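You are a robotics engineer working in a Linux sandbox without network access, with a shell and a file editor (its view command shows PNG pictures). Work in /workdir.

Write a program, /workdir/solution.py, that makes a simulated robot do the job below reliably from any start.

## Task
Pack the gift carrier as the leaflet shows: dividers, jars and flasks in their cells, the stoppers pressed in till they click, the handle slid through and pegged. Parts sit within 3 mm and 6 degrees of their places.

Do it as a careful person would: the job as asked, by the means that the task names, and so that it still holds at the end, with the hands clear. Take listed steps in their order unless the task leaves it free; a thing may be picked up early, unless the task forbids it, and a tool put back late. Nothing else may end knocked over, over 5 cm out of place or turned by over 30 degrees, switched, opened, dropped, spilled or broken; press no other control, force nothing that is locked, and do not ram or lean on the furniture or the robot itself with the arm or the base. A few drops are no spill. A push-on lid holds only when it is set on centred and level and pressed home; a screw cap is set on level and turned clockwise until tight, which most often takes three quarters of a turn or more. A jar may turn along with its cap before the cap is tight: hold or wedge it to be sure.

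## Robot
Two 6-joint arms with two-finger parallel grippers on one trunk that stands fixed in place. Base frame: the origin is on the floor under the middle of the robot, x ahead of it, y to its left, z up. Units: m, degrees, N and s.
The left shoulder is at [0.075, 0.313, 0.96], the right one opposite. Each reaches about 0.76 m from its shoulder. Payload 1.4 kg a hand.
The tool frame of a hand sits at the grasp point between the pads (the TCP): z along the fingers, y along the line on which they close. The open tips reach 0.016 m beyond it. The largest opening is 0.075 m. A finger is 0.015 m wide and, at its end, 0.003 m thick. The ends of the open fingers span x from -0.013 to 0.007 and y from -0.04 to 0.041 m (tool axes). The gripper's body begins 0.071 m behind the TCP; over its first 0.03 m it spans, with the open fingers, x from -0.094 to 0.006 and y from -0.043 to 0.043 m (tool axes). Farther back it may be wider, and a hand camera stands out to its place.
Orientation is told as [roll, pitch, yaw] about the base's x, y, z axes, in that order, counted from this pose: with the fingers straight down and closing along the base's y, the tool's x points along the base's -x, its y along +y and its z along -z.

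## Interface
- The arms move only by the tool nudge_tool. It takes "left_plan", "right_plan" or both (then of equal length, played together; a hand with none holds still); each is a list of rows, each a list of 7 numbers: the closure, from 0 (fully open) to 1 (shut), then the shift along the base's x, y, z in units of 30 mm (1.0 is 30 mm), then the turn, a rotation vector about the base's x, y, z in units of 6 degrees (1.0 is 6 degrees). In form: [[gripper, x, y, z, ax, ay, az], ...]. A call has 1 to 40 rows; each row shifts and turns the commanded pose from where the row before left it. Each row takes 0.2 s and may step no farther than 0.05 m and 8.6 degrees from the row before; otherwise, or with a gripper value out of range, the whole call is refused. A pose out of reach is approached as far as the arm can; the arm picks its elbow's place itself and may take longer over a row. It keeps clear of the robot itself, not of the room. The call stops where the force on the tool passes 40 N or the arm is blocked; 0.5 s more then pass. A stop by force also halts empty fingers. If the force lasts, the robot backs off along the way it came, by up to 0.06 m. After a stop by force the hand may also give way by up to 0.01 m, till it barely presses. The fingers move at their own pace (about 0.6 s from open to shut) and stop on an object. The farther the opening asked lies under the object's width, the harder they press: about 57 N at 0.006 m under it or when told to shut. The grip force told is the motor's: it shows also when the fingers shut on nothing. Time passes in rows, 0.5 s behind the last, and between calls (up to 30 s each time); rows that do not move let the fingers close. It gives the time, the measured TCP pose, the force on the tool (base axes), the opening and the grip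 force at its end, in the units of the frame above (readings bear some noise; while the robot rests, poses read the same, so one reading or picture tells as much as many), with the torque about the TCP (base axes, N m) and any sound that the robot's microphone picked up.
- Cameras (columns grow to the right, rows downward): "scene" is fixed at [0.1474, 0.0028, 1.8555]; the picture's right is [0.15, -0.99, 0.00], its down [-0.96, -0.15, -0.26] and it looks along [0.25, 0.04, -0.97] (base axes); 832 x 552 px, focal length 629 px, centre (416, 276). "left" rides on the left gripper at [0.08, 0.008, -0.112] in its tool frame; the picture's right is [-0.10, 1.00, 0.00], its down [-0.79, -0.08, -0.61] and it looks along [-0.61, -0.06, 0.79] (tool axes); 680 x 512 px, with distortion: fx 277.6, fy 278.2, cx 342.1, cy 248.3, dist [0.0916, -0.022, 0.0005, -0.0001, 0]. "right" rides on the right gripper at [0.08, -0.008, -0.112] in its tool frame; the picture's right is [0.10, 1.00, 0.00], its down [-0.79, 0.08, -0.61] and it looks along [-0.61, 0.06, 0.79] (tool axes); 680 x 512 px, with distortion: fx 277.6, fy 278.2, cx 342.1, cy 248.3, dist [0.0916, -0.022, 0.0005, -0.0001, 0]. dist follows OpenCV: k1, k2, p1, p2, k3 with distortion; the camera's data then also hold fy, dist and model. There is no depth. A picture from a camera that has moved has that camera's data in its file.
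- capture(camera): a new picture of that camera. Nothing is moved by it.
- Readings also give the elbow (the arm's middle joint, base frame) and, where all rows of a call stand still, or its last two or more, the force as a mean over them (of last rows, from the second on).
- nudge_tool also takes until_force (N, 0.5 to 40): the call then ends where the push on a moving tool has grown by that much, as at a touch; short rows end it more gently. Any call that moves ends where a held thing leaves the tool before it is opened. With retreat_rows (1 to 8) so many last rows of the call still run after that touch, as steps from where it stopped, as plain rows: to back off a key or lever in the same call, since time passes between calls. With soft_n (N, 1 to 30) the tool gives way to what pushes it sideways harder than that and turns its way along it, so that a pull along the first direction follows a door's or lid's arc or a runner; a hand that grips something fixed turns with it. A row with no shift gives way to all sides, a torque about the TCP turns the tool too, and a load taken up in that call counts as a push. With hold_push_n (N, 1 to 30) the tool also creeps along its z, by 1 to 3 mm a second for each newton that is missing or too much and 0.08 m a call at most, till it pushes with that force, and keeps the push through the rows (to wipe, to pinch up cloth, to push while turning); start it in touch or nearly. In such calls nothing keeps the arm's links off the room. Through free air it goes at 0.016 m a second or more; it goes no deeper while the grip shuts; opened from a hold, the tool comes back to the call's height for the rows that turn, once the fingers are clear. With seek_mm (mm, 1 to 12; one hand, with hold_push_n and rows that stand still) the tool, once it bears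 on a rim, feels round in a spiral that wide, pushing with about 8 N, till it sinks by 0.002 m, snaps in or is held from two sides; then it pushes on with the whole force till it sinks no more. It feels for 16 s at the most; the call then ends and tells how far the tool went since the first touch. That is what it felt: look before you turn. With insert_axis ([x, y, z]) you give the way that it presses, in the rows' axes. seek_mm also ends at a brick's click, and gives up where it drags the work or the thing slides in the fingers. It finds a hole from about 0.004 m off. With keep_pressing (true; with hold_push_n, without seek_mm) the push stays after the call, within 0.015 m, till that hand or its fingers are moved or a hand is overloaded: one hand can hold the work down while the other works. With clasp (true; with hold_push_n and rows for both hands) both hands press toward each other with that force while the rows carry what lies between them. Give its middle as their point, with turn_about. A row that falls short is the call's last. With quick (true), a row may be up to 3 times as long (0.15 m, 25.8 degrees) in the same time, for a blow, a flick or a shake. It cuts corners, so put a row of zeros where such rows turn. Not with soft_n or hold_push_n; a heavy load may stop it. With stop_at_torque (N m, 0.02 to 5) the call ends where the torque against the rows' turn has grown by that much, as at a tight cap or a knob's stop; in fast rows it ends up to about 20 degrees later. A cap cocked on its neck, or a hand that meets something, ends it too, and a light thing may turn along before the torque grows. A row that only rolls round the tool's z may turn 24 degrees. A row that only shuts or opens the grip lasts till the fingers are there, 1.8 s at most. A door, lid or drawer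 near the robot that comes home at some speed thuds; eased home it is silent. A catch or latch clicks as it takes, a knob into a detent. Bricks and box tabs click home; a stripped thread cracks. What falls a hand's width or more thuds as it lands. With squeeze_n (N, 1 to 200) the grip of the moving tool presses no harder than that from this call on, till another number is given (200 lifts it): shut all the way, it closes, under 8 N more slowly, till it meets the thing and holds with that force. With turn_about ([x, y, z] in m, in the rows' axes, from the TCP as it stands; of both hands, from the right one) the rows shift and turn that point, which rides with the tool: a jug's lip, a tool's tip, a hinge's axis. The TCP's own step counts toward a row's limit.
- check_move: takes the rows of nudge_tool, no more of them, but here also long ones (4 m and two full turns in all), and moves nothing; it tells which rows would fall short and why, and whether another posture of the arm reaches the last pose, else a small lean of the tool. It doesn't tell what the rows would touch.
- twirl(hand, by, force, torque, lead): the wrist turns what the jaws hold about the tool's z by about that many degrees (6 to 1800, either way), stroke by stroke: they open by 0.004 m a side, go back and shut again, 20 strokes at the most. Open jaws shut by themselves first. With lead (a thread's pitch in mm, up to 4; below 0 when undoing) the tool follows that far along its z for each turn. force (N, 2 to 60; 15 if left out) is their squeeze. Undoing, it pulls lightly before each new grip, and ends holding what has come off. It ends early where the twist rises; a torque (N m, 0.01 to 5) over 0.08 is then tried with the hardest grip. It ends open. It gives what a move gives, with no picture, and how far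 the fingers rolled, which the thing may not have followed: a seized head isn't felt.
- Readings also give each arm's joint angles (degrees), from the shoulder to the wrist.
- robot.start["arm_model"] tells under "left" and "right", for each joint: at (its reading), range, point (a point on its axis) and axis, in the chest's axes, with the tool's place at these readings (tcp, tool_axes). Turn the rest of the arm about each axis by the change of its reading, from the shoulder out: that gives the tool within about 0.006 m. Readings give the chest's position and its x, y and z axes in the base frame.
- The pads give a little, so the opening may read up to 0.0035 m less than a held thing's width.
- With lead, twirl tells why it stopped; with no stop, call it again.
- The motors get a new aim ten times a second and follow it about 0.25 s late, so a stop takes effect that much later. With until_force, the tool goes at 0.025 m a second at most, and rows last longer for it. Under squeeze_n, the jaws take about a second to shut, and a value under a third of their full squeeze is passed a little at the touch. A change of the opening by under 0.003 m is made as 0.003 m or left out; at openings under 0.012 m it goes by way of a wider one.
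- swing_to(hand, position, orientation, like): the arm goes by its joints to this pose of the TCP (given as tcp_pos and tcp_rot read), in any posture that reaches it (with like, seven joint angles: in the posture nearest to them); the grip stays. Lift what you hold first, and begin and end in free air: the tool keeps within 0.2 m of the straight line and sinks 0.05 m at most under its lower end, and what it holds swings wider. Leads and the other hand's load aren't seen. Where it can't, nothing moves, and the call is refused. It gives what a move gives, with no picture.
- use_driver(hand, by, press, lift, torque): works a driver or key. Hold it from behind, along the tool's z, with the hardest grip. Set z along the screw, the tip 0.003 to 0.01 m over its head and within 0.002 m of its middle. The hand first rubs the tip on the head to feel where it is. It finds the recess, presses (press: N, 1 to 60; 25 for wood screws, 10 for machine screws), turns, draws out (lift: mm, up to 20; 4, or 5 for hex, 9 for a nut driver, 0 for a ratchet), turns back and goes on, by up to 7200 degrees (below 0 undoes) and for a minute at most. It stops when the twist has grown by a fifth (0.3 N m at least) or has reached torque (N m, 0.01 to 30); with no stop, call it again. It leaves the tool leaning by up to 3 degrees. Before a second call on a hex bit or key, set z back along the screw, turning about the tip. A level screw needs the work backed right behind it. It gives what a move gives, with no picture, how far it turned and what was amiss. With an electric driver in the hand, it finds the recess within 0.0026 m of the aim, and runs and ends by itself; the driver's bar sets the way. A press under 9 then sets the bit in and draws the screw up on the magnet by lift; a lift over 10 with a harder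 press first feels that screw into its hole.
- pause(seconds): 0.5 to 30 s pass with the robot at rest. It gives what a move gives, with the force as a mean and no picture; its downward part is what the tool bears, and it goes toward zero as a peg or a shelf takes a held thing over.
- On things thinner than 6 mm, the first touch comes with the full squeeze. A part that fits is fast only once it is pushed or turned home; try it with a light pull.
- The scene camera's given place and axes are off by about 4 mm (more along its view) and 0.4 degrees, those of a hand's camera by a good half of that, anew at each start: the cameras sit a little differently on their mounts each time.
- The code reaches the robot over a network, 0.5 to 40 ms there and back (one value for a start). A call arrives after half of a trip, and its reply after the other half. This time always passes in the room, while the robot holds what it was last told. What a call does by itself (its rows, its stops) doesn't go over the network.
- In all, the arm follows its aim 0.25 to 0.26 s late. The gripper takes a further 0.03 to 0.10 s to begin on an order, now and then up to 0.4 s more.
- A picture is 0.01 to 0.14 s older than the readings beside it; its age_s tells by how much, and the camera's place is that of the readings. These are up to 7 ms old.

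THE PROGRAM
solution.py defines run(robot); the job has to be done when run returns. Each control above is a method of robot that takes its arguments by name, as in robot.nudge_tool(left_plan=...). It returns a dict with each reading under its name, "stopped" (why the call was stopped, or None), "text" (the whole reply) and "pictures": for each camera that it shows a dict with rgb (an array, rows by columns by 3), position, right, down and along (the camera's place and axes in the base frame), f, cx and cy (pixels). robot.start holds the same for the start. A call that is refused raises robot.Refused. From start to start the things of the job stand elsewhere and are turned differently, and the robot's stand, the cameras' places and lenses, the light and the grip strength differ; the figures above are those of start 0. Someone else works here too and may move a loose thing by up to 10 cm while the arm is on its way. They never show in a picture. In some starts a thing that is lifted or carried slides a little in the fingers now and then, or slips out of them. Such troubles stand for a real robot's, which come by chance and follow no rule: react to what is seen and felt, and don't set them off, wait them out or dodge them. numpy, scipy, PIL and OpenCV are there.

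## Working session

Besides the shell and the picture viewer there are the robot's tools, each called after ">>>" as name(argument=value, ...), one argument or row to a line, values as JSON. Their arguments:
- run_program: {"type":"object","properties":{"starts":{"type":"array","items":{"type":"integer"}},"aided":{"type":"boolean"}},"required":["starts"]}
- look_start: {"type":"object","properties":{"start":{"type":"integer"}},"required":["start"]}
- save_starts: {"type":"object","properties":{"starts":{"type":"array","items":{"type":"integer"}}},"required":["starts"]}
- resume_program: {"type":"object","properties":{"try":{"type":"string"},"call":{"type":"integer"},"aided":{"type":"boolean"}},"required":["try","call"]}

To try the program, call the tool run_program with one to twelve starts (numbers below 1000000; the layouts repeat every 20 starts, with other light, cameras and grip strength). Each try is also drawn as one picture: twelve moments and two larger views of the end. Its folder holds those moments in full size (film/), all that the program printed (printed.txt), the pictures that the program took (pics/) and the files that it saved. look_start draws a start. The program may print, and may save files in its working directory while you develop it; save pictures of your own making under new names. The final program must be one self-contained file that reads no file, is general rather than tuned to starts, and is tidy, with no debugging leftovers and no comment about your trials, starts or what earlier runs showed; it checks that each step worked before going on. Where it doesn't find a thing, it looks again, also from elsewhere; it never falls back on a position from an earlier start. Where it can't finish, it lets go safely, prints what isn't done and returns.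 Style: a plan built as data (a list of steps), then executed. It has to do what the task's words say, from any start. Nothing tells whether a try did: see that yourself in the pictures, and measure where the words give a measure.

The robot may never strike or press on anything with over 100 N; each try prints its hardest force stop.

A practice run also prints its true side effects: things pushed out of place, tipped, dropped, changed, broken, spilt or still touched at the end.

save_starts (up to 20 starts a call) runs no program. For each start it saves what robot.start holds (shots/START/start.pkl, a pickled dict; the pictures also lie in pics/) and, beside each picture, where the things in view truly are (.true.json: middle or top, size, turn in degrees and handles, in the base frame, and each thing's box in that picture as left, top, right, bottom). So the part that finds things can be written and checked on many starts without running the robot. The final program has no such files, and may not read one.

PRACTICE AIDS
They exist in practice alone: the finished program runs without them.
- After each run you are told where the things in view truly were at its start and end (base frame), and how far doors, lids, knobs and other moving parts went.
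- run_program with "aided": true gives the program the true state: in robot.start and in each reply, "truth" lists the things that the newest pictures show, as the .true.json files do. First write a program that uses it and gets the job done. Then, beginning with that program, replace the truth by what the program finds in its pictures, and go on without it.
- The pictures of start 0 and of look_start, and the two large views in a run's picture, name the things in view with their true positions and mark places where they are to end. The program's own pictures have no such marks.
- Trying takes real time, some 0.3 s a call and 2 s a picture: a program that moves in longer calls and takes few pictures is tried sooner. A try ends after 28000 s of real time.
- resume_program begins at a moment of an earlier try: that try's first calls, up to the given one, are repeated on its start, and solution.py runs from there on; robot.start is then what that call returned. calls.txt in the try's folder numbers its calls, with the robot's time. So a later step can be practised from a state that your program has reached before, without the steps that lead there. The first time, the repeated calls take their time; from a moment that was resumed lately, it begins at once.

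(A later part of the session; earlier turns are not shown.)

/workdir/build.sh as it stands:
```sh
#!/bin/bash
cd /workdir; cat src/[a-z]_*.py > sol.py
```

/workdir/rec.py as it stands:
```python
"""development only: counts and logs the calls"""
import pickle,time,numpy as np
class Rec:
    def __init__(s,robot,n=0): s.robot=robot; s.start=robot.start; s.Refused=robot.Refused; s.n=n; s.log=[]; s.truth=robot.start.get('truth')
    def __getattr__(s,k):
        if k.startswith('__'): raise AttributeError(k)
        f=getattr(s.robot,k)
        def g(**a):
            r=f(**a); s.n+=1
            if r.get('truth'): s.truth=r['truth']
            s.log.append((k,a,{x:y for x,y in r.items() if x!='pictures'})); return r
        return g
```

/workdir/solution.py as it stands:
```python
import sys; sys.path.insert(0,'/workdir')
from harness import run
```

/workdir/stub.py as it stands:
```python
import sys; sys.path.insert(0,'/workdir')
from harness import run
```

```bash
cd /workdir && cat harness.py && cat src/n_job.py
```

```text
"""development only: checkpoints, logs and overlays round sol.py"""
import pickle,time,json,os,copyreg,traceback,sol
from sol import *
from dev import overlay,mont,U,kname
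from rec import Rec
def _kind(n): return KINDS[n]
def idx(s): return PACKING.index(s) if isinstance(s,Pack) else {Survey:-2,DrawNear:-1,Review:11.5}[type(s)]
def _step(i): return next(s for s in PLAN if idx(s)==i)
copyreg.pickle(Kind,lambda k:(_kind,(k.name,))); [copyreg.pickle(c,lambda s:(_step,(idx(s),))) for c in (Pack,Survey,DrawNear,Review)]
def _shape(n): return getattr(sol,n)
_names={id(v):k for k,v in vars(sol).items() if isinstance(v,Shape)}
copyreg.pickle(Shape,lambda s:(_shape,(_names[id(s)],)) if id(s) in _names else s.__reduce_ex__(2))
BUF=[]
LOG=[]; OUT=None; S=dict(tag='',n=0,ims=[],lab=[])
def say(*a):
    if BUF: print('%4d'%BUF[-1][0],'   creep',BUF[0][1],' '.join(b[2] for b in BUF),BUF[-1][3],file=OUT); BUF.clear()
    print('%4d'%S['r'].n,*a,file=OUT,flush=True)
def true_miss(rig,thing,T):
    tr=S['r'].truth or []; mid=carry(T,thing.kind.middle[None])[0]; c=[u for u in tr if 'gift' in u['name']]; us=[u for u in tr if kname(u)==thing.kind.name]
    if not us or not c or not rig.table.carrier or thing.shape is CARRIER: return ''
    u=min(us,key=lambda u:norm(np.array(u['centre'])-mid)); e=mid-u['centre']-(rig.table.carrier.middle-c[0]['centre'])
    return 'err '+f1(e*1000)+' tilt %.0f/%d'%(np.arccos(T[2,2])/DEG,u['tilt'])+(' BAD' if norm(e)>.004 else '')
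def f1(v): return ' '.join('%.1f'%x for x in np.ravel(v))
def flush():
    if S['ims']: mont(S['ims'],6,'ov_%s.jpg'%S['tag'],labels=S['lab'])
    S['ims']=[]; S['lab']=[]
def hook():
    bf=sol.best_fit
    def best_fit(rig,thing,views,*a):
        T0=thing.T
        try: m=bf(rig,thing,views,*a); bad=None
        except Lost as e: m=Match(T0); bad=e
        c=thing.kind.middle[None]; d=np.r_[(carry(m.T,c)-carry(T0,c))[0],step_to(T0,m.T)[3:]]*U
        say('   fit',thing.kind.name,''.join(v.name[0] for v in views),'%.2f n%d'%(m.score,m.count),'d',f1(d),true_miss(rig,thing,m.T))
        if (thing.kind.shape is not CARRIER or bad or len(views)==1) and len(views)<4:
            for v in views:
                try: S['ims'].append(overlay(v,[(thing.shape,m.T)],others=rig.table.screens(thing),pad=25,box_=260)); S['lab'].append('%d %s %.2f'%(S['r'].n,v.name[0],m.score))
                except Exception: pass
        if bad: raise bad
        return m
    sol.best_fit=best_fit
    snd=Arm.send
    def send(self,aims,rest=0,o={}):
        a0=self.aim; r=snd(self,aims,rest); rep=self.rig.reply
        LOG.append(dict(side=self.side,n=S['r'].n,a0=a0,aims=np.array(aims),aim=self.aim,read=self.read,rest=rest,o=o,held=self.held and self.held.kind.name,F=self.reading('ft_force'),stopped=r))
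        extra=[l for l in rep['text'].split('\n') if any(w in l.lower() for w in('sound','heard','click','thud','short','slip','left the'))]
        if r or o or extra: say('   send',self.side[0],'->',r,[e for e in extra if e!=r],'F',f1(self.reading('ft_force')))
        return r
    Arm.send=send
    crp=Arm.creep
    def creep(self,goals,point=np.zeros(3),guided=0.,*a):
        for g in goals:
            w=unit((g-self.goal)[:3,3])
            try: crp(self,[g],point,guided,*a)
            finally: m=(carry(g,point[None])-carry(self.T,point[None]))[0]*1000; BUF.append((S['r'].n,self.side[0],'%.1f%s%.0f'%(norm(np.cross(m,w)),'/g'[bool(guided)],m@w),'lead '+f1(self.lead[:3]*1000)+' F '+f1(self.reading('ft_force'))))
    Arm.creep=creep
    prs=Arm.press; st=Arm.steer
    def press(self,goal,point,way):
        ms=[]
        def steer(self,goal,point,way,gains,give):
            m=(carry(goal,point[None])-carry(self.T,point[None]))[0]*1000; ms.append('%.1f,%.1f/%.0f/%.0fN'%(m[0],m[1],m@way,self.reading('ft_force')@way)); return st(self,goal,point,way,gains,give)
        Arm.steer=steer
        try: return prs(self,goal,point,way)
        finally: Arm.steer=st; say('   press',' '.join(ms),'F',f1(self.reading('ft_force')))
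    Arm.press=press
    tr=Rig.tour
    def tour(rig):
        V=tr(rig)
        if rig.table:
            rb,rp=rig.robot,rig.reply; rig.robot=None; rig.reply={a:b for a,b in rp.items() if a!='pictures'}; pickle.dump((rig,V),open('tour%d.pkl'%rb.n,'wb')); rig.robot=rb; rig.reply=rp
        return V
    Rig.tour=tour
    pk=sol.pick
    def pick(rig,arm,thing,grip,hold):
        G=thing.kind.grips[grip]; say(' pick',thing.kind.name,arm.side,'at',f1(thing.middle*1000),'up %.2f'%thing.T[2,2],'grip',f1(G[:3,3]*1000),'lean %.0f'%(np.arctan2(-G[0,2],-G[2,2])/DEG),'tilt %.0f cost %.1f play %.1f'%(angle_between((hold.T@G)[:3,2],-EZ)/DEG,hold.cost,hold.play*1000))
        pk(rig,arm,thing,grip,hold); say('   opening %.1f'%(arm.opening*1000),arm.reading('finger_force'))
    sol.pick=pick
def key(rep): return [round(x,4) for s in SIDES for x in rep[s+'_tcp_pos']]
def find_ck(start):
    best=[]
    for l in open('/workdir/cks.txt'):
        path,k=l.split(' ',1); best.append((-np.abs(np.array(json.loads(k))-key(start)).max(),path))
    return max(best)[1]
def save(rig):
    k=rig.robot.n
    open('/workdir/cks.txt','a').write('%s/ck%d.pkl %s\n'%(os.getcwd(),k,json.dumps(key(rig.reply))))
    r,rep=rig.robot,rig.reply; rig.robot=None; rig.reply={a:b for a,b in rep.items() if a!='pictures'}
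    pickle.dump((rig,k,r.n),open('ck%d.pkl'%k,'wb')); rig.robot=r; pickle.dump(LOG,open('log.pkl','wb'))
def report(rig,step):
    t=isinstance(step,Pack) and rig.table and step.part(rig.table)
    if not t: return ''
    C=rig.table.carrier.T; want=carry(step.seat,t.kind.middle[None])[0]; s='mine '+f1((carry(inverse(C),t.middle[None])[0]-want)*1000)
    tr=S['r'].truth
    if tr:
        c=[u for u in tr if 'gift' in u['name']]; us=[u for u in tr if kname(u)==t.kind.name]
        if c and us:
            Ct=pose(turn(EZ*c[0]['yaw']*DEG),np.array(c[0]['centre'])-[0,0,.086]); e=min(((carry(inverse(Ct),np.array([u['centre']]))[0]-want,u['tilt']) for u in us),key=lambda x:norm(x[0])); s+=' | true '+f1(e[0]*1000)+' tilt %d'%e[1]
    return s
def verdict(rig):
    r=S['r']; seen={}
    if r.truth is None: return ''
    for c in('scene','left','right'):
        for t in r.capture(camera=c).get('truth',[]): seen[t['name'],tuple(t['centre'])]=t
    c=[u for u in seen.values() if u['name']=='gift carrier']
    if not c or not rig.table or not rig.table.carrier: return 'no carrier'
    mine=heading(rig.table.carrier.T[:3,0])/DEG; yaw=c[0]['yaw']+180*round((mine-c[0]['yaw'])/180); yaw=np.clip(mine,yaw-.5,yaw+.5)
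    Ct=pose(turn(EZ*yaw*DEG),np.array(c[0]['centre'])-[0,0,.086]); out=[]
    for k,s in enumerate(PACKING):
        want=carry(s.seat,s.kind.middle[None])[0]-EZ*.0008*(k>11); es=[(norm(carry(inverse(Ct),np.array([u['centre']]))[0]-want)*1000,u['tilt']) for u in seen.values() if kname(u)==s.kind.name]
        e=min(es) if es else None; out.append('?' if not e or e[0]>60 else '%.1f'%e[0]+('/%d!'%e[1] if 4<e[1]<176 else ''))
    return 'true '+' '.join(out)
def upgrade(rig):
    if not hasattr(rig,'tried'):
        rig.tried=collections.Counter(); rig.surveyed=True; tb=rig.table; tb.lost=[]; tb.berth=tb.carrier.T[:2,3]
        for a in rig.arms.values(): a.failures=0
        for t in tb.things: t.refits=0; t.host=t.step and t.step.host(tb); t.clicked=bool(t.step and t.kind.name=='stopper')
    for a in rig.arms.values(): a.squeeze=getattr(a,'squeeze',200); a.last_squeeze=getattr(a,'last_squeeze',200)
    if json.load(open('/workdir/cfg.json')).get('fresh'): rig.tried=collections.Counter()
    rig.snapped=False; rig.reviewed=getattr(rig,'reviewed',False)
    for t in rig.table.things+rig.table.lost:
        if not hasattr(t,'settled'): t.settled=True
        if not hasattr(t,'shape'): t.shape=STOPPERED_FLASK if any(u.host is t and u.clicked for u in rig.table.things) else t.kind.shape
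        if t.handicap.shape[1]!=len(t.kind.grips): t.handicap=np.zeros((2,len(t.kind.grips)))
def run(robot):
    global OUT
    OUT=open('dev.txt','w'); cfg=json.load(open('/workdir/cfg.json')); r=S['r']=Rec(robot); hook(); t0=time.time()
    if robot.start['time']>1:
        rig,_,r.n=pickle.load(open(find_ck(robot.start),'rb')); upgrade(rig); rig.robot=r; rig.reply=dict(rig.reply,**{k:v for k,v in robot.start.items() if k!='pictures'})
    else: rig=Rig(r)
    rec=sol.recover; notes=[]
    def recover(rig,e):
        where='<'.join(f.name for f in traceback.extract_tb(e.__traceback__)[::-1] if 'harness' not in f.filename and f.name not in('perform','attempt','expect'))
        say('TROUBLE',type(e).__name__,e,where); notes.append('%s@%d %s %s'%(S['tag'],r.n,str(e)[:70].replace('stopped in ',''),where))
        rb,rp=rig.robot,rig.reply; rig.robot=None; rig.reply={a:b for a,b in rp.items() if a!='pictures'}; pickle.dump((rig,0,r.n),open('tr%d.pkl'%r.n,'wb')); rig.robot=rb; rig.reply=rp
        with contextlib.redirect_stdout(OUT): rec(rig,e)
    sol.recover=recover
    try:
        if cfg.get('script'):
            exec(open(cfg['script']).read(),dict(globals(),rig=rig,cfg=cfg)); save(rig); say('done script')
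            if not cfg.get('then'): return
        while (step:=next_step(rig)) and idx(step)<cfg.get('until',99) and len(notes)<cfg.get('troubles',6):
            k=idx(step); S['tag']=str(k); say('STEP',k,step.name[:22]); n0=r.n
            if isinstance(step,Pack) and step.part(rig.table): notes.append('%s@%d refit %s'%(k,r.n,report(rig,step)))
            attempt(rig,step); S['tag']='%s_%d'%(k,n0); flush(); save(rig)
            say('done' if step.done(rig) else 'NOT done',k,'t %.0f real %.0f'%(rig.reply['time'],time.time()-t0),report(rig,step))
            if k==11.5: [say('   review',idx(s),report(rig,s)) for s in PACKING if s.kind.filled]
        if not step: withdraw(rig); notes.append(verdict(rig))
    except Exception as e:
        say(traceback.format_exc()); save(rig); print('CRASH',S['tag'],repr(e))
    finally:
        flush(); pickle.dump(LOG,open('log.pkl','wb')); print('\n'.join(notes)); print('undone',[k for k,s in enumerate(PACKING) if not s.done(rig)],'calls',r.n,'real %.0f'%(time.time()-t0))
# ---------------------------------------------------------------- the steps of the job

class Survey:
    """Looks over the table, and finds anew whatever is not where it was."""

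    name, attempts = "finding the parts", 14

    def done(self, rig):
        return rig.surveyed and rig.table.carrier

    def ready(self, rig):
        return True

    def perform(self, rig):
        views = rig.tour()
        if rig.table is None:
            rig.calibrate(views)
        else:
            rig.table.follow_boards(views)
        table = rig.table
        kinds = [KINDS["carrier"]] if rig.holder else KINDS.values()
        for thing in [thing for thing in table.things if thing.kind in kinds and not thing.step]:
            with contextlib.suppress(Lost):
                score = locate(rig, thing, best_views(thing.kind, thing.T, views, table.screens(thing), 8))
                if score > thing.kind.sure - 0.04 or thing is table.carrier:
                    continue
            table.lose(thing)
        for kind in kinds:
            steps = [step for step in PACKING if step.kind is kind and step.host(table) and not step.part(table)]
            table.search(kind, views, [step.place(table) for step in steps if table.lost], 4 + 8 * min(rig.tried[self], 3))
            for step, thing in itertools.product(steps, table.of(kind)):
                if norm(thing.T[:3, 3] - step.place(table)[:3, 3]) < 12 * MM:
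                    step.claim(table, thing)
        rig.surveyed = rig.tried[self] > 2 or all(len(table.of(kind)) == CONTENTS.get(kind.name, 1) for kind in kinds)


class DrawNear:
    """Slides the carrier to where both arms reach it well."""

    name, attempts = "drawing the carrier near", 3

    def done(self, rig):
        table = rig.table
        return table and table.carrier and norm(table.carrier.T[:2, 3] - table.berth) < 25 * MM

    def ready(self, rig):
        return rig.table and rig.table.carrier and not rig.holder

    def perform(self, rig):
        table, carrier = rig.table, rig.table.carrier
        carrier.T = carrier.twin_near(pose(turn(-90 * DEG * EZ)))
        berth = berth_for_carrier(rig, carrier)
        if berth is not None:
            arm, _ = take(rig, carrier, 1 * MM * EZ, Stand(berth, 1 * MM * EZ))
            try:
                expect(arm.line(berth @ inverse(carrier.twin_near(berth)) @ arm.goal, pace=8 * MM, rest=2), "sliding the carrier")
            finally:
                let_go(arm, 5 * MM)
                carrier.T = carrier.twin_near(berth)
                table.put(carrier, pose(turn(EZ * heading(carrier.T[:3, 0])), np.r_[carrier.T[:2, 3], TABLE]))
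            locate(rig, carrier, [rig.look(arm.side), rig.look("scene")], 3, 0.1, 0.02)
        table.berth = carrier.T[:2, 3]


class Review:
    """Measures the packed vessels once more, for they can be nudged while their neighbours go in."""

    name, attempts = "checking the vessels", 2

    def done(self, rig):
        return rig.reviewed

    def ready(self, rig):
        return rig.table and rig.table.carrier and not rig.holder

    def perform(self, rig):
        table, views = rig.table, []
        vessels = [thing for thing in table.things if thing.step and thing.kind.filled]
        tops = carry(table.carrier.T, np.array([(x, y, 110) for x in (-65, 0, 65) for y in (-32, 32)]) * MM)
        for side, arm in rig.arms.items():
            arm.travel(vantage(rig, arm, tops, unit([-0.5, 0.6 * SIDES[side], 1]), rig.obstacles(arm), table.screens(*vessels)), OPEN)
            views.append(rig.look(side))
            rig.park(arm)
        anchor(rig, views)
        for thing in vessels:
            locate(rig, thing, views, 1.5, 0.4, 0.3)
        rig.reviewed = True


SET_DOWN = Insertion.lower, Insertion.release
PRESS_HOME = Insertion.lodge, Insertion.release, Insertion.press
CENTRE = Insertion.centre, Insertion.release


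class Pack:
    """Packs one part. Its `seat` and its `way` out are given in the carrier's frame, in millimetres.

    Before the `narrows`, which lie at these distances from the seat, it has to be `within` so much of its line.
    It sits `on` the part of an earlier step, or else in the carrier itself. `ending` is what brings it home.
    It is put in anew if it is then seen more than `near` from its seat, or later on half a millimetre more.
    """

    attempts = 7

    def __init__(self, name, seat, way, narrows, ending=SET_DOWN, within=1.5, near=1.8, yaw=0, on=None, short=(), swing=0):
        self.name, self.kind = f"the {name} at {seat[0]:g} mm from the carrier's middle", KINDS[name]
        self.seat, self.way = pose(turn(EZ * yaw * DEG), np.array(seat) * MM), np.array(way) * MM
        self.narrows, self.within, self.near = [each * MM for each in narrows], within * MM, near * MM
        self.ending, self.on, self.short, self.swing = ending, on, short, swing

    def part(self, table):
        return next((thing for thing in table.things if thing.step is self), None)

    def host(self, table):
        return self.on.part(table) if self.on else table.carrier

    def place(self, table):
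        """Where the part has to end."""
        if not self.on:
            return table.carrier.T @ self.seat
        return self.host(table).twin_near(self.on.place(table)) @ inverse(self.on.seat) @ self.seat

    def claim(self, table, thing):
        """Notes that a thing is in. A stopper that has clicked is one with its flask."""
        thing.step, thing.host = self, self.host(table)
        if thing.clicked:
            thing.T, thing.host.shape = self.place(table), STOPPERED_FLASK

    def miss(self, table):
        """How far the part is from its seat; the handle can only be off along its way."""
        miss = self.part(table).middle - carry(self.place(table), self.kind.middle[None])[0]
        return abs(miss @ table.carrier.T[:3, 0]) if self.ending is CENTRE and norm(miss) < 5 * MM else norm(miss)

    def done(self, rig):
        thing = rig.table and self.part(rig.table)
        if not thing or self.ending is PRESS_HOME:
            return thing and thing.clicked
        place = self.place(rig.table)
        lean = angle_between(thing.twin_near(place)[:3, 2], place[:3, 2])
        return thing.settled and self.miss(rig.table) < self.near + 0.5 * MM and lean < 5 * DEG

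    def ready(self, rig):
        thing = rig.table and self.part(rig.table)
        return rig.table and self.host(rig.table) and not (thing and thing.refits > 3)

    def perform(self, rig):
        table, arm = rig.table, rig.holder
        if arm and (arm.held.kind is not self.kind or arm.failures % 4 == 3 and self.kind.tint is not CARD):
            with contextlib.suppress(NoWay if arm.held.kind is self.kind else ()):
                set_aside(rig, arm)
        thing, R = self.part(table), table.carrier.T[:3, :3]
        if thing:
            thing.refits += 1
            back = 0.5 * MM if self.ending is CENTRE else self.narrows[-1] + LEAD_IN
            stand = Stand(self.place(table), R @ unit(self.way) * back, short=self.short)
            arm = fetch(rig, thing, stand.way, stand)
        else:
            stand = Stand(self.place(table), R @ self.way, short=self.short, swing=self.swing)
            arm = rig.holder or fetch(rig, self.next_part(table), 40 * MM * EZ, stand)
        if self.kind.tint is CARD and not np.isfinite(best_hold(rig, arm, stand).cost):
            arm = hand_over(rig, arm, stand)
        thing = arm.held
        Insertion(rig, arm, self, stand).perform()
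        thing.settled = self.miss(table) < self.near + 0.15 * MM * thing.refits

    def next_part(self, table):
        loose = [thing for thing in table.of(self.kind) if not thing.step]
        if not loose:
            raise Lost(f"no {self.kind.name} is in sight")
        return min(loose, key=lambda thing: thing.T[0, 3] + 0.1 * (thing.T[2, 2] < 0.9) + 0.1 * thing.handicap.max())


FLASKS = [Pack("flask", (x, 32.5, 5.5), (0, 0, 80), [56, -4]) for x in (65, 0, -65)]
BAR = Pack("handle", (0, 0, 141), (262, 0, 0), [238, 38], CENTRE, within=2.0, near=1.4)
PLAN = [
    Survey(),
    DrawNear(),
    Pack("long divider", (0, 0, 5.5), (0, 0, 68), [44], near=2.4, short=(15, 28), swing=32),
    *[Pack("short divider", (x, 0, 5.5), (0, 0, 80), [56, 44], within=1.2, near=2.4, yaw=90, short=(12,)) for x in (-32.5, 32.5)],
    *FLASKS,
    *[Pack("stopper", (x, 32.5, 109.4), (0, 0, 35), [11], PRESS_HOME, within=1.0, on=flask) for x, flask in zip((65, 0, -65), FLASKS)],
    *[Pack(name, (x, -32.5, 5.5), (0, 0, 80), [56, -4]) for name, x in (("ajvar jar", -65), ("plum butter jar", 0), ("apricot jar", 65))],
    Review(),
    BAR,
    *[Pack("peg", (x, 0, 135), (0, 0, 48), [24], within=1.0, near=2.0, on=BAR, short=(7, 13)) for x in (-116, 116)]]
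PACKING = [step for step in PLAN if isinstance(step, Pack)]


# ---------------------------------------------------------------- working through the plan

def recover(rig, trouble):
    """Gets both hands clear after something has gone wrong."""
    print(f"Trying again: {trouble}")
    rig.surveyed &= isinstance(trouble, NoWay) or bool(rig.holder and isinstance(trouble, Blocked))
    for arm in sorted(rig.arms.values(), key=lambda arm: bool(arm.held or arm.refuge is not None)):
        with contextlib.suppress(Trouble, rig.robot.Refused):
            if arm.held:
                arm.failures += 1
                arm.open_to(0)
                if "left the tool" in str(trouble) or arm.opening < 1 * MM:
                    rig.table.lose(arm.held)
                    arm.held, rig.surveyed = None, False
            if arm.refuge is not None:
                arm.relax()
                arm.line(arm.refuge)
            if not arm.held:
                rig.park(arm)


def next_step(rig):
    return next((step for step in PLAN if rig.tried[step] < step.attempts and not step.done(rig) and step.ready(rig)), None)


def attempt(rig, step):
    rig.tried[step] += 1
    try:
        step.perform(rig)
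    except (Trouble, rig.robot.Refused) as trouble:
        recover(rig, trouble)


def withdraw(rig):
    """Sets down what is still held and takes the hands clear."""
    for arm in sorted(rig.arms.values(), key=lambda arm: not arm.held):
        for _ in range(3):
            try:
                if arm.held:
                    set_aside(rig, arm)
                rig.park(arm)
            except (Trouble, rig.robot.Refused) as trouble:
                recover(rig, trouble)


def run(robot):
    rig = Rig(robot)
    while step := next_step(rig):
        attempt(rig, step)
    withdraw(rig)
    undone = [step.name for step in PACKING if not step.done(rig)]
    print("Not done: " + "; ".join(undone) if undone else "The carrier is packed.")
```

```bash
cd /workdir && echo '{"troubles":8,"fresh":1}' > cfg.json && ./build.sh && cp stub.py solution.py && grep -n "done\|TROUBLE" runs/035_start51/dev.txt | tail -22
```

```text
156: 540 done 6 t 760 real 777 mine 2.0 1.4 -0.3 | true 2.0 1.5 0.1 tilt 0
178: 600 done 7 t 831 real 862 mine 0.2 1.3 -0.1 | true 0.0 1.5 0.1 tilt 0
192: 644 done 8 t 886 real 930 mine 1.0 0.6 -0.5 | true 1.0 -0.5 0.1 tilt 0
206: 686 done 9 t 937 real 999 mine -0.0 1.1 -0.1 | true 0.9 0.5 0.5 tilt 0
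223: 735 done 10 t 997 real 1073 mine 0.0 -0.2 0.4 | true 0.9 0.5 0.5 tilt 0
230: 750 TROUBLE Trouble the left arm was stopped on its way: stopped in row 11 (left hand): the held thing left the tool; the commanded pose is now the measured one travel<hover<__init__
232: 752 NOT done 11 t 1022 real 1094 
238: 801 done -2 t 1119 real 1185 
240: 801 TROUBLE Lost no apricot jar is in sight next_part
242: 801 NOT done 11 t 1119 real 1185 
248: 850 done -2 t 1234 real 1290 
250: 850 TROUBLE Lost no apricot jar is in sight next_part
252: 850 NOT done 11 t 1234 real 1290 
258: 899 done -2 t 1353 real 1397 
260: 899 TROUBLE Lost no apricot jar is in sight next_part
262: 899 NOT done 11 t 1353 real 1397 
268: 948 done -2 t 1472 real 1509 
270: 948 TROUBLE Lost no apricot jar is in sight next_part
272: 948 NOT done 11 t 1472 real 1509 
278: 997 done -2 t 1592 real 1619 
280: 997 TROUBLE Lost no apricot jar is in sight next_part
282: 997 NOT done 11 t 1592 real 1619 
```

```bash
cd /workdir && cat src/m_skill.py
```

```text
# ---------------------------------------------------------------- handling things

LEAD_IN = 24 * MM


def strides(start, end, longest):
    """Distances from start down to end, in strides that grow shorter towards the end."""
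    marks, stride = [end], 4 * MM
    while marks[-1] + 1.3 * stride < start:
        marks.append(marks[-1] + stride)
        stride = min(stride + (len(marks) > 3) * 3 * MM, longest)
    return marks[::-1]


def pick(rig, arm, thing, grip, hold):
    """Looks at a thing from close by and takes hold of it; a card's edges are felt for on the ground and held lightly."""
    kind, width = thing.kind, thing.kind.widths[grip]
    edgewise = kind.tint is CARD and width > 10 * MM
    on_thing = inverse(thing.T) @ hold.T @ kind.grips[grip]
    before, near = thing.T, backed(thing.T @ on_thing, BACK_OFF)
    views = look_aside(rig, arm, thing, near)
    arm.travel(arm.chain.solve(near), min(width + 2 * hold.play, OPEN))
    locate(rig, thing, views + [rig.look(arm.side)], lift=3 if rig.holder else 0.7)
    if norm(step_to(before @ on_thing, thing.T @ on_thing) / np.repeat([20 * MM, 15 * DEG], 3)) > 1:
        raise NoWay(f"the {kind.name} lies otherwise than it did")
    arm.refuge = arm.T
    arm.creep([backed(thing.T @ on_thing, distance * MM) for distance in (43, 33, 24, 16, 9, 4)])
    try:
        arm.creep([backed(thing.T @ on_thing, distance * MM) for distance in (0, -3)[:1 + edgewise]])
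    except Blocked:
        arm.relax()
    arm.squeeze = LIGHT_SQUEEZE if edgewise else FULL_SQUEEZE
    arm.open_to(0)
    if not arm.grasps(width):
        arm.open_to(min(width + 2 * hold.play, OPEN))
        raise Lost(f"the fingers missed the {kind.name}")
    thing.T = thing.T @ on_thing @ inverse(kind.grips[grip])
    arm.held, arm.failures = thing, 0
    arm.grip = arm.seat = inverse(kind.grips[grip])
    thing.step = thing.host = None


def take(rig, thing, way_out, goal):
    """Takes hold of a thing for the first leg of its way to a goal; gives the arm and where that leg ends."""
    arm, grip, hold, stand = first_leg(rig, thing, way_out, goal)
    alike = norm(step_to(thing.kind.grips, thing.kind.grips[grip]) / np.repeat([20 * MM, 30 * DEG], 3))
    rig.park(rig.other(arm))
    try:
        pick(rig, arm, thing, grip, hold)
    except Trouble:
        thing.handicap[list(SIDES).index(arm.side)] += 2 * np.exp(-alike ** 2)
        raise
    return arm, stand


def let_go(arm, play):
    arm.held, arm.refuge, arm.squeeze = None, None, FULL_SQUEEZE
    arm.open_to(min(arm.opening + 2 * play + 1 * MM, OPEN))
    arm.line(backed(arm.goal, BACK_OFF), rest=2)


def best_hold(rig, arm, stand):
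    for daring in (0, 3 * MM):
        hold = holds(rig, arm, arm.held, stand, inverse(arm.grip)[None], np.array([arm.opening]), daring)[0]
        if np.isfinite(hold.cost):
            break
    return hold


def hover(rig, arm, stand):
    hold = best_hold(rig, arm, stand)
    if not np.isfinite(hold.cost):
        raise NoWay(f"the {arm.held.kind.name} cannot be set down as it lies in the hand")
    arm.travel(arm.chain.solve(stand.lift(hold.T, arm.side) @ hold.T @ inverse(arm.grip)))
    arm.refuge = arm.T
    return hold


def put_down(rig, arm, stand):
    thing = arm.held
    hold = hover(rig, arm, stand)
    with contextlib.suppress(Lost):
        gauge(rig, arm, [rig.look(arm.side)])
    tool, middle = hold.T @ inverse(arm.grip), carry(arm.grip, thing.kind.middle[None])[0]
    try:
        arm.creep([moved(tool, height * MM * EZ) for height in (24, 15, 8, 3)], middle)
        arm.creep([moved(tool, -1 * MM * EZ)], middle, 1 * MM, 0)
    except Blocked:
        arm.relax()
    let_go(arm, hold.play)
    rig.table.put(thing, hold.T)
    locate(rig, thing, [rig.look(arm.side), *look_aside(rig, arm, thing, arm.T)])


def set_aside(rig, arm):
    """Puts the held thing down wherever that is easiest."""
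    rig.park(rig.other(arm))
    stands = [(toll + best_hold(rig, arm, stand).cost, stand) for stand, toll in stopovers(rig, arm.held)]
    if not stands:
        raise NoWay(f"there is no room for the {arm.held.kind.name}")
    put_down(rig, arm, min(stands, key=lambda each: each[0])[1])


def fetch(rig, thing, way_out, goal):
    """Takes a thing in a grip in which it can be brought to its goal, putting it down on the way if need be."""
    for _ in range(4):
        arm, stand = take(rig, thing, way_out, goal)
        lifted = moved(arm.goal, way_out)
        expect(arm.relax() or arm.line(lifted), f"lifting the {thing.kind.name}")
        if stand is goal:
            return arm
        put_down(rig, arm, stand)
    raise NoWay(f"no good grip on the {thing.kind.name}")


def hand_over(rig, giver, goal):
    """Passes a card on to the other hand, for the one that holds it cannot bring it to its goal."""
    thing, taker = giver.held, rig.other(giver)
    q, grip, twin = meeting(rig, giver, goal)
    giver.travel(q)
    pick(rig, taker, thing, grip, Hold(thing.T @ twin, 9 * MM, 0))
    let_go(giver, 9 * MM)
    rig.park(giver)
    return taker


def watch(rig, arm, focus, ahead):
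    """Has the other hand's camera look at some points, from beyond the poses `ahead` of the busy arm."""
    watcher = rig.other(arm)
    busy = sum((arm.solids(q) for q in arm.chain.solve(ahead) if np.isfinite(q).all()), arm.solids(arm.q))
    busy = sum((arm.held.kind.shape.solids.at(tool @ arm.grip) for tool in ahead[:-1]), busy)
    screens = rig.table.screens(arm.held) + arm.solids(arm.chain.solve(ahead[0]))
    watcher.travel(vantage(rig, watcher, focus, ahead[0][:3, 1], rig.surroundings() + busy, screens), OPEN)


class Insertion:
    """Brings a held thing from the far end of a stand's way to its seat; distances are counted back from there."""

    def __init__(self, rig, arm, step, stand):
        self.rig, self.arm, self.step, self.thing = rig, arm, step, arm.held
        self.hold, self.swing, self.grip = hover(rig, arm, stand), stand.swing, arm.grip
        kind, R = step.kind, stand.T[:3, :3].T @ self.hold.T[:3, :3]
        self.twin, self.out = pose(R, kind.middle - R @ kind.middle), rig.table.carrier.T[:3, :3] @ unit(step.way)
        self.short, self.at = (self.hold.T @ inverse(self.twin) - stand.T)[:3, 3] @ self.out, norm(stand.way)
        depth = kind.skin @ self.hold.T[:3, :3].T @ self.out
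        self.front, self.tip = kind.skin[depth < depth.min() + 25 * MM], kind.skin[depth < depth.min() + 1 * MM].mean(axis=0)

    def place(self, distance):
        return moved(self.step.place(self.rig.table) @ self.twin, self.out * distance)

    def tool(self, distance):
        return self.place(distance) @ inverse(self.arm.grip)

    @property
    def point(self):
        """The thing's tip in the tool's frame."""
        return carry(self.arm.grip, self.tip[None])[0]

    def offset(self):
        """How far the thing's tip is from its seat along the way, and how far it is off the way."""
        miss = (carry(self.thing.T, self.tip[None]) - carry(self.place(0), self.tip[None]))[0]
        return miss @ self.out, norm(np.cross(miss, self.out))

    def advance(self, end, give=0.0):
        """Steers by the thing's tip; a bar is steered by where it passes the first window, and turned about that."""
        for distance in strides(self.at, end, 14 * MM):
            inside = self.step.narrows[0] - distance
            if self.thing.shape is HANDLE and inside > 0:
                self.arm.creep([self.tool(distance)], self.point + inside * self.out @ self.tool(0)[:3, :3], 0.5 * MM, 0.5)
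            else:
                self.arm.creep([self.tool(distance)], self.point, give, 0 if give else 0.3)
        self.at = end

    def watch(self):
        ahead = np.array([self.tool(self.at), self.tool((self.at + self.short) / 2), self.tool(self.short),
                          backed(self.tool(self.short), BACK_OFF)])
        watch(self.rig, self.arm, carry(self.place(self.at - 10 * MM), self.front), ahead)

    def look(self):
        """Views from both hands, in which the carrier and the host are measured. A bar is also seen from above."""
        rig, arm = self.rig, self.arm
        views = [rig.look(name) for name in [arm.side, rig.other(arm).side] + ["scene"] * (self.thing.shape is HANDLE)]
        anchor(rig, views)
        if self.step.on:
            locate(rig, self.step.host(rig.table), views, 1.5 if self.thing.clicked else 0.7, 0.3, 0.2)
        return views

    def check(self):
        gauge(self.rig, self.arm, self.look())
        if angle_between(self.grip[:3, 2], self.arm.grip[:3, 2]) > 9 * DEG:
            raise NoWay(f"the {self.step.kind.name} has swung in the hand")

    def swing_in(self):
        hinge = pose(p=self.place(self.at)[:3, 3])
        turns = [hinge @ pose(turn(EZ * angle * DEG * SIDES[self.arm.side])) @ inverse(hinge) for angle in (23, 16, 11, 7, 3, 0)]
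        self.arm.creep([each @ self.tool(self.at) for each in turns], self.point)
        self.check()

    def pass_through(self, narrow):
        """Stops just before a narrow place, and goes on if the tip is in line with it; else it draws back and tries anew."""
        bar = self.thing.shape is HANDLE
        for _ in range(6):
            try:
                self.advance(max(narrow + 3 * MM, -0.7 * MM))
                if bar:
                    self.check()
                if self.offset()[1] < self.step.within:
                    self.advance(max(narrow - 7 * MM, self.short - 1 * MM), 1 * MM)
                    if self.offset()[0] < max(narrow - 3 * MM, self.short + 5 * MM):
                        return
                    self.arm.relax()
            except Blocked:
                self.arm.relax()
            self.at = narrow + LEAD_IN
            expect(self.arm.line(self.tool(self.at), rest=2), f"drawing back the {self.step.kind.name}")
            if not bar:
                self.check()
        raise Blocked(f"the {self.step.kind.name} does not go in")

    def lower(self):
        """Sets the thing down; a vessel is raised and set down anew till it lands in the middle of its cell."""
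        for left in range(6, 0, -1):
            along, aside = self.offset()
            if abs(along - self.short) > 1.3 * MM:
                self.advance(self.short - 0.7 * MM, 1 * MM)
            elif self.thing.kind.filled and aside > 0.9 * MM and left > 1:
                self.arm.line(self.tool(9 * MM), rest=0)
                self.arm.creep([self.tool(height * MM) for height in (5.5, 2.5, -0.5)], self.point)

    def lodge(self):
        self.advance(1.5 * MM, 1 * MM)

    def release(self):
        let_go(self.arm, self.hold.play)
        self.rig.table.put(self.thing, self.place(0))

    def press(self):
        """Pushes with the shut fingertips on the thing's top, so that what it sits in can rock but is not dragged."""
        rig, arm, tool = self.rig, self.arm, self.tool(0)
        edge = np.array([0.5 - np.clip(60 * tool[2, 0], -5.5, 5.5), 0, 15.5]) * MM
        point = carry(arm.grip @ inverse(arm.seat), edge[None])[0]
        home = moved(tool, (carry(self.place(0), 2 * self.thing.kind.middle[None]) - carry(tool, point[None]))[0])
        arm.refuge = arm.T
        arm.open_to(0)
        arm.line(moved(home, 27 * MM * self.out))
        with contextlib.suppress(Blocked):
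            arm.creep([moved(home, height * MM * self.out) for height in (20, 14, 9, 5)], point)
        arm.press(moved(home, 1 * MM * self.out), point, -self.out)
        self.thing.clicked = rig.snapped
        arm.line(moved(home, 20 * MM * self.out), arm.refuge, rest=2)

    def inspect(self):
        rig, thing = self.rig, self.thing
        if thing.clicked:
            self.step.claim(rig.table, thing)
        views = self.look()
        if not thing.clicked:
            locate(rig, thing, views, 1.5, 3, 1)
            self.step.claim(rig.table, thing)

    def centre(self):
        self.advance(0, 1 * MM)
        self.check()
        for _ in range(6):
            if abs(self.offset()[0]) > 0.8 * MM:
                self.arm.lead = self.arm.lead - np.r_[0.7 * self.offset()[0] * self.out, 0, 0, 0]
                self.arm.line(self.tool(0), rest=0)

    def perform(self):
        rig, step = self.rig, self.step
        rig.snapped = False
        self.watch()
        self.check()
        if self.swing:
            self.swing_in()
        for narrow in [narrow for narrow in step.narrows if narrow + LEAD_IN < self.at + 1 * MM]:
            if self.at > narrow + LEAD_IN + 1 * MM:
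                self.advance(narrow + LEAD_IN, 1 * MM)
                if step.kind.shape is HANDLE:
                    self.watch()
                self.check()
            self.pass_through(narrow)
        for action in step.ending:
            action(self)
        self.inspect()
        rig.park(rig.other(self.arm))
```

```bash
cd /workdir && cat src/h_arm.py src/i_rig.py
```

```text
# ---------------------------------------------------------------- moving an arm

ROOM, SAG = 20 * MM, 8 * MM
FIRM, HARDEST = 16, 34
LIGHT_SQUEEZE, FULL_SQUEEZE = 6, 200
STRETCHED = 28 * DEG
OUT_OF_REACH = "out of reach"
JOINT_COST = np.array([0.45, 0.4, 0.3, 0.2, 0.17, 0.12])


def expect(stopped, what):
    if stopped:
        raise (NoWay if stopped == OUT_OF_REACH else Trouble)(f"{what}: {stopped}")


class Route:
    """The search for a free way to some joint angles. Near its ends it may be as tight as they are."""

    def __init__(self, arm, goal, opening):
        self.arm, self.solids, self.care = arm, arm.rig.obstacles(arm), 1
        self.openings = np.linspace(arm.opening, opening, round(abs(opening - arm.opening) / (35 * MM) + 1.4))
        self.load = carry(arm.grip, arm.held.kind.skin) if arm.held else ()
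        self.ends = np.array([arm.q, goal])
        self.places, self.spare = arm.chain.place(self.ends), self.clearance(self.ends) - 1 * MM

    def clearance(self, q):
        return np.min([self.arm.clearance(q, self.solids, opening, self.load) for opening in self.openings], axis=0)

    def lean(self, q):
        """How far a vessel in the hand is from upright."""
        arm = self.arm
        return angle_between((arm.chain.place(q) @ arm.grip)[:, :3, 2], EZ) if arm.held and arm.held.kind.filled else 0 * q[:, 0]

    def free(self, q):
        apart = step_to(self.places[:, None], self.arm.chain.place(q))
        need = np.min(self.spare[:, None] + self.care * (0.2 * norm(apart[..., :3]) + 0.015 * norm(apart[..., 3:])), axis=0)
        clear = self.clearance(q) > np.minimum(need, self.care * ROOM)
        return clear & (self.lean(q) < self.lean(self.ends).max() + 18 * DEG / max(self.care, 0.45))

    def passable(self, starts, ends):
        """For pairs of joint angles: whether the straight way from one to the other is free."""
        starts, steps = np.broadcast_arrays(starts, ends - starts)
        lengths, clear, parts = norm(steps * JOINT_COST), np.ones(len(steps), bool), 1
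        while (clear & (lengths > 0.008 * parts)).any():
            todo = clear & (lengths > 0.008 * parts)
            q = starts[todo] + steps[todo] * (np.arange(parts)[:, None, None] + 0.5) / parts
            clear[todo] = self.free(q.reshape(-1, 6)).reshape(parts, -1).all(axis=0)
            parts *= 2
        return clear

    def waypoints(self, count, spread):
        """Free joint angles, drawn from round about both ends and the way between them."""
        chain, draw, (start, goal) = self.arm.chain, self.arm.rig.draw, self.ends
        blend, size = np.clip(draw.uniform(-0.7, 1.7, (1000, 1)), 0, 1), draw.uniform(size=(1000, 1))
        detours = size * draw.normal([-0.02, 0, 0.09, 0, 0, 0], [0.06, 0.06, 0.07, 0.1, 0.1, 0.3], (1000, 6))
        q = chain.solve(stepped(chain.place(start + blend * (goal - start)), detours))
        q = q + spread * size * draw.normal(size=q.shape) * (draw.uniform(size=size.shape) < 0.7)
        q = q[chain.slack(q) > 3 * DEG]
        return q[self.free(q)][:count]

    def find(self):
        start, goal = self.ends
        if self.arm.chain.slack(goal) < 0 or self.spare[1] < -8 * MM:
            raise NoWay(f"the {self.arm.side} arm cannot get there")
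        if self.passable(start, goal[None])[0]:
            return self.ends
        for count, spread, self.care in ((50, 0, 1), (120, 0.2, 1), (150, 0.45, 0.7), (150, 0.8, 0.5), (200, 0.1, 0.3), (200, 0.5, 0.1)):
            q = self.waypoints(count, spread)
            first, last = (np.r_[end[None], q[self.passable(end, q)]] for end in self.ends)
            paths = np.stack(np.broadcast_arrays(start, first[:, None], last, goal), -2).reshape(-1, 4, 6)
            lengths = norm(np.diff(paths, axis=1) * JOINT_COST)
            order = np.argsort(np.sum(lengths + 0.03 * (lengths > 0), axis=1))
            order = np.r_[order[:60], order[60::len(order) // 500 + 1]]
            for batch in np.array_split(order, len(order) // 30 + 1):
                for k in batch[self.passable(paths[batch, 1], paths[batch, 2])]:
                    return paths[k, np.r_[True, lengths[k] > 0]]
        raise NoWay(f"no free way for the {self.arm.side} arm")


class Arm:
    """An arm with its hand. `goal` is the true pose that it is sent to, and `lead` what its soft joints need on top."""

    def __init__(self, rig, side):
        self.rig, self.side = rig, side
        self.chain = Chain(rig.reply, side)
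        self.body, self.hand = hand_solids(side), hand_balls(side)
        self.aim, self.lead = self.read, np.zeros(6)
        self.closure, self.squeeze, self.last_squeeze = 0.0, FULL_SQUEEZE, FULL_SQUEEZE
        self.held = self.grip = self.seat = None
        self.offsets = []
        self.refuge, self.failures = None, 0

    def reading(self, name):
        return self.rig.reply[f"{self.side}_{name}"]

    @property
    def read(self):
        return pose(Rotation.from_euler("xyz", self.reading("tcp_rot"), degrees=True).as_matrix() @ DOWN, self.reading("tcp_pos"))

    @property
    def q(self):
        return self.chain.true_angles(self.read)

    @property
    def T(self):
        return self.chain.place(self.q)

    @property
    def goal(self):
        return self.chain.place(self.chain.true_angles(stepped(self.aim, -self.lead)))

    @property
    def opening(self):
        return self.reading("opening")

    def grasps(self, width):
        return self.opening > 1 * MM and abs(self.opening - width) < 4 * MM

    def links(self, q):
        """Both ends and the radius of the upper arm, the forearm and the two parts of the wrist."""
        _, points, axes = self.chain.frames(q)
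        shoulder, elbow, bend, wrist = np.moveaxis(points[..., 1:5, :], -2, 0)
        across = axes[..., 4, :]
        ends = [(shoulder, elbow), (elbow, bend), (bend, wrist + 0.05 * across), (wrist, wrist + 0.07 * across)]
        return [(*np.moveaxis(carry(self.chain.stand, np.stack(pair, -2)), -2, 0), radius)
                for pair, radius in zip(ends, (0.05, 0.048, 0.042, 0.038))]

    def solids(self, q):
        rods = [rod(a + radius * unit(a - b), b + radius * unit(b - a), radius + SAG / 2) for a, b, radius in self.links(q)]
        return sum(rods, (self.body + finger_solids(self.opening)).at(self.chain.place(q)))

    def pieces(self, T, opening):
        """The hand, its camera and the arm as convex sets of points, for what they cover in a picture."""
        hand = [carry(T, piece) for piece in finger_pieces(opening) + self.body.skins(0.02)]
        return hand + [rod(*link).skins(0.04)[0] for link in self.links(self.chain.solve(T))]

    def balls(self, q, opening, load=()):
        """Middles and radii of balls that fill the arm at a stack of joint angles; `load` are points that ride with the tool."""
        middles, radii, spread = self.hand
        T, load = self.chain.place(q), np.reshape(load, (-1, 3))
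        points, radii = [carry(T, middles + np.multiply.outer(opening, spread)), carry(T, load)], [radii, np.zeros(len(load))]
        for (a, b, radius), count in zip(self.links(q)[1:], (7, 3, 3)):
            points.append(np.linspace(a, b, count, axis=-2))
            radii.append(np.full(count, radius + SAG))
        return np.concatenate(points, -2), np.concatenate(radii)

    def clearance(self, q, solids, opening, load=()):
        return solids.gap(*self.balls(q, opening, load)).min(axis=-1)

    def send(self, aims, rest=0):
        """Commands a run of poses, as they are read, and tells why the call was stopped, if it was."""
        aims = np.array([self.aim, *aims] + [[self.aim, *aims][-1]] * rest)
        rows = np.c_[np.full(len(aims) - 1, self.closure), step_to(aims[:-1], aims[1:]) / np.repeat([30 * MM, 6 * DEG], 3)]
        for first in range(0, len(rows), 40):
            options = {} if self.squeeze == self.last_squeeze else {"squeeze_n": self.squeeze}
            self.rig.reply = self.rig.robot.nudge_tool(**{f"{self.side}_plan": rows[first:first + 40].tolist()}, **options)
            self.aim, self.last_squeeze = aims[first:first + 41][-1], self.squeeze
            self.rig.snapped |= "snap" in self.rig.reply["text"]
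            stopped = self.rig.reply["stopped"] or (OUT_OF_REACH if OUT_OF_REACH in self.rig.reply["text"] else None)
            if self.held:
                self.rig.table.put(self.held, self.T @ self.grip)
            if stopped:
                self.aim, self.lead = self.read, np.zeros(6)
                return stopped
        return None

    def paced(self, poses, pace):
        """Poses along a finely sampled path, one for each row, that start and end gently."""
        steps, bends = step_to(poses[:-1], poses[1:]), np.abs(np.diff(np.nan_to_num(self.chain.angles(poses)[:, 2])))
        along = np.r_[0, np.cumsum(np.max([norm(steps[:, :3]), 0.3 * norm(steps[:, 3:]), 0.25 * bends], axis=0) + 1e-9)]
        count = int(along[-1] / pace + 1.9)
        speeds = np.minimum(1, 0.4 * np.minimum(np.arange(count) + 1, count - np.arange(count)))
        while along[-1] / speeds.sum() * speeds.max() > pace:
            speeds = np.insert(speeds, len(speeds) // 2, min(1, speeds.max() + 0.2))
        at = np.interp(np.cumsum(speeds) / speeds.sum() * along[-1], along, np.arange(len(along)))
        whole = np.minimum(at.astype(int), len(steps) - 1)
        return list(stepped(poses[whole], steps[whole] * (at - whole)[:, None]))

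    def line(self, *targets, pace=12 * MM, rest=1):
        """Moves the tool in straight lines through true poses."""
        aims = []
        for a, b in zip((self.goal, *targets), targets):
            q = self.chain.solve(stepped(a, step_to(a, b) * np.linspace(0, 1, 12)[:, None]))
            if self.chain.slack(q).min() <= np.clip(self.chain.slack(q[0]) - 1 * DEG, -9 * DEG, -2 * DEG):
                raise NoWay("the way leads out of reach")
            aims += self.paced(stepped(self.chain.as_read(q), self.lead), pace)
        return self.send(aims, rest)

    def steer(self, goal, point, way, gains, give):
        """Changes the lead by shares of what a point of the tool misses its goal by: along the way, aside and in turn."""
        T = self.T
        miss, spin = (carry(goal, point[None]) - carry(T, point[None]))[0], gains[2] * step_to(T, goal)[3:]
        aside = miss - way * (miss @ way)
        change = gains[0] * way * (miss @ way) + gains[1] * unit(aside) * max(norm(aside) - give, 0)
        self.lead = self.lead + np.r_[change - np.cross(spin, T[:3, :3] @ point), spin]
        return miss @ way

    def creep(self, goals, point=np.zeros(3), give=0.0, turning=0.3):
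        """Takes a point that rides with the tool along a row of poses, a call for each, making up for the joints' friction.

        Where the point is guided by what it touches, it may `give` sideways by so much.
        """
        for goal in goals:
            end, start, here = carry(np.array([goal, self.goal, self.T]), point[None])[:, 0]
            way = unit(end - start)
            expect(self.line(goal, pace=8 * MM, rest=0), f"the {self.side} arm was stopped")
            lag = self.steer(goal, point, way, (0.5, 0.65, turning), give)
            if self.reading("ft_force") @ way < -FIRM or lag > 6 * MM + norm(np.cross(start - here, way)) or norm(self.lead[:3]) > 22 * MM:
                raise Blocked(f"the {self.side} hand is held up")

    def press(self, goal, point, way):
        """Pushes harder and harder, keeping a point of the tool in line, till something snaps home; then eases off."""
        aims, lead = [], self.lead
        while not self.rig.snapped and self.reading("ft_force") @ way > -HARDEST and len(aims) < 20:
            aims.append(self.aim)
            self.lead = self.lead + np.r_[3 * MM * way, 0, 0, 0]
            if self.line(goal, rest=0):
                aims, lead = [self.aim], np.zeros(6)
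                break
            self.steer(goal, point, way, (0, 0.9, 0.3), 0)
        self.lead = lead
        self.send(aims[::-1], rest=1)

    def relax(self):
        """Stops pressing on whatever the hand touches."""
        self.lead = np.zeros(6)
        return self.send(self.paced(np.array([self.aim, self.read]), 12 * MM))

    def open_to(self, opening):
        self.closure = float(np.clip(1 - opening / OPEN, 0, 1))
        return self.send([], rest=2)

    def travel(self, goal, opening=None, rest=2, tries=3):
        """Goes to true joint angles round all that is known to stand in the way, setting the opening meanwhile.

        A stretched arm sways, so it is given more time to come to rest. The robot's own aim cannot be read
        and may drift from the one noted here, which is therefore drawn towards where the empty hand stops.
        """
        path = Route(self, goal, self.opening if opening is None else opening).find()
        if opening is not None:
            self.closure = 1 - opening / OPEN
        self.lead, self.refuge = np.zeros(6), None
        aims = []
        for a, b in zip(path, path[1:]):
            poses = stepped(self.chain.as_read(np.linspace(a, b, 40)), self.lead)
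            aims += self.paced(poses if aims else np.r_[self.aim[None], poses[1:]], (28 if self.held else 40) * MM)
        stopped = self.send(aims, rest + 4 * int(goal[2] < STRETCHED))
        if stopped == OUT_OF_REACH and tries > 1:
            return self.travel(goal, opening, rest, tries - 1)
        if not self.held:
            self.aim = stepped(self.aim, 0.25 * step_to(self.aim, self.read))
        return expect(stopped, f"the {self.side} arm was stopped on its way")


# ---------------------------------------------------------------- the robot in its room

STATIONS = np.array([
    [37, -89, 77, 94, -6, 37], [35, -55, 44, 93, -35, -105], [62, -80, 93, 85, -36, -79], [37, -111, 125, 76, -54, -98],
    [-25, -118, 102, 92, 10, 60], [-43, -108, 114, 41, -4, -95], [-14, -97, 90, 85, -2, -26], [-10, -73, 68, 91, 9, -38],
    [-34, -57, 45, 86, 9, -101], [-39, -58, 48, 88, 2, 107], [-34, -77, 92, 77, 63, 98], [34, -72, 67, 75, -3, 104]]) * DEG
TRUNK = box((-400, 145), (-420, 420), (0, 925)) + box((-400, 128), (-128, 128), (0, 1108))
UNSEEN_ROOM = box((-400, 2000), (-2000, 2000), (0, 945)) + box((610, 2000), (-2000, 2000), (0, 1100))


class Rig:
    """The robot with what it knows of its surroundings."""

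    def __init__(self, robot):
        self.robot, self.reply = robot, robot.start
        self.draw = np.random.default_rng(0)
        self.arms = {side: Arm(self, side) for side in SIDES}
        self.table = None
        self.overhead = None
        self.surveyed = self.reviewed = self.snapped = False
        self.tried = collections.Counter()

    @property
    def holder(self):
        return next((arm for arm in self.arms.values() if arm.held), None)

    def other(self, arm):
        return next(each for each in self.arms.values() if each is not arm)

    def surroundings(self, *but):
        return TRUNK + (self.table.room + self.table.fittings + self.table.solids(*but) if self.table else UNSEEN_ROOM)

    def obstacles(self, arm):
        other = self.other(arm)
        return self.surroundings(arm.held) + other.solids(other.q)

    def station(self, arm, number=0):
        """Joint angles from which a hand's camera sees the table; the first of them is out of the way."""
        s = SIDES[arm.side]
        return STATIONS[number] * [s, 1, 1, 1, s, s]

    def look(self, name):
        view = View(name, self.robot.capture(camera=name)["pictures"][name],
                    {side: (arm.read, arm.opening) for side, arm in self.arms.items()})
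        if name in self.arms:
            arm = self.arms[name]
            read = view.T @ inverse(arm.chain.given_mount)
            arm.offsets.append(step_to(read, arm.read))
            view.hands[name] = stepped(read, np.median(arm.offsets, axis=0)), arm.opening
            view.T = arm.chain.camera(view.hands[name][0])
        elif self.overhead is not None:
            view.T = self.overhead
        self.mask(view)
        return view

    def mask(self, view):
        pieces = []
        for side, arm in self.arms.items():
            read, opening = view.hands[side]
            if side == view.name:
                pieces += arm.pieces(view.T @ inverse(arm.chain.mount), opening)[:-6]
            else:
                pieces += arm.pieces(arm.chain.place(arm.chain.true_angles(read)), opening)
        view.cover(pieces)

    def tour(self):
        """Pictures of the table from above and from the stations of each free arm; later tours vary the stations."""
        views, arms = [], [arm for arm in self.arms.values() if not arm.held]
        for arm in arms:
            self.park(arm)
        for arm in arms:
            for number in [*range(1, len(STATIONS)), 0]:
                variation = self.draw.uniform(-1, 1, 6) * [5, 1, 1, 4, 6, 8] * DEG * bool(self.table and number)
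                with contextlib.suppress(NoWay):
                    arm.travel(self.station(arm, number) + variation, OPEN if number % 2 == 0 else 0.0)
                    views.append(self.look(arm.side))
        return views + [self.look("scene")]

    def calibrate(self, views):
        """Works out the errors of the arms and cameras from the views of a tour, and with them the table."""
        chains = {side: arm.chain for side, arm in self.arms.items()}
        seats = {side: camera_seat(chain, [view for view in views if view.name == side]) for side, chain in chains.items()}
        for side, chain in chains.items():
            chain.errors = np.r_[ERROR_MEAN[:12], seats[side][0], np.zeros(6)]
        for view in views[:-1]:
            view.T = chains[view.name].camera(view.hands[view.name][0])
            self.mask(view)
        calibration = Calibration(chains, views, seats)
        calibration.adjust([30, 30, 20, 10, 10, 5, 5, 3, 2, 2, 1, 1, 0.7, 0.7, 0.5])
        green = tint_map(views, GREEN, AREA + BOARD * EZ)
        boards = [[shape, find_board(shape, side, views, green).T, BOARD] for shape, side in ((GLASS_BOARD, 1), (CARD_BOARD, -1))]
        calibration.adjust([4, 4, 3, 3, 2, 2, 1.5, 1.5, 1, 1, 1, 1], boards)
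        for view in views:
            self.mask(view)
        self.overhead = views[-1].T
        self.table = Table(views, [T for _, T, _ in boards], calibration.points[calibration.sure])

    def park(self, arm):
        if norm(arm.q - self.station(arm)) > 10 * DEG:
            arm.travel(self.station(arm), OPEN, rest=0)
```

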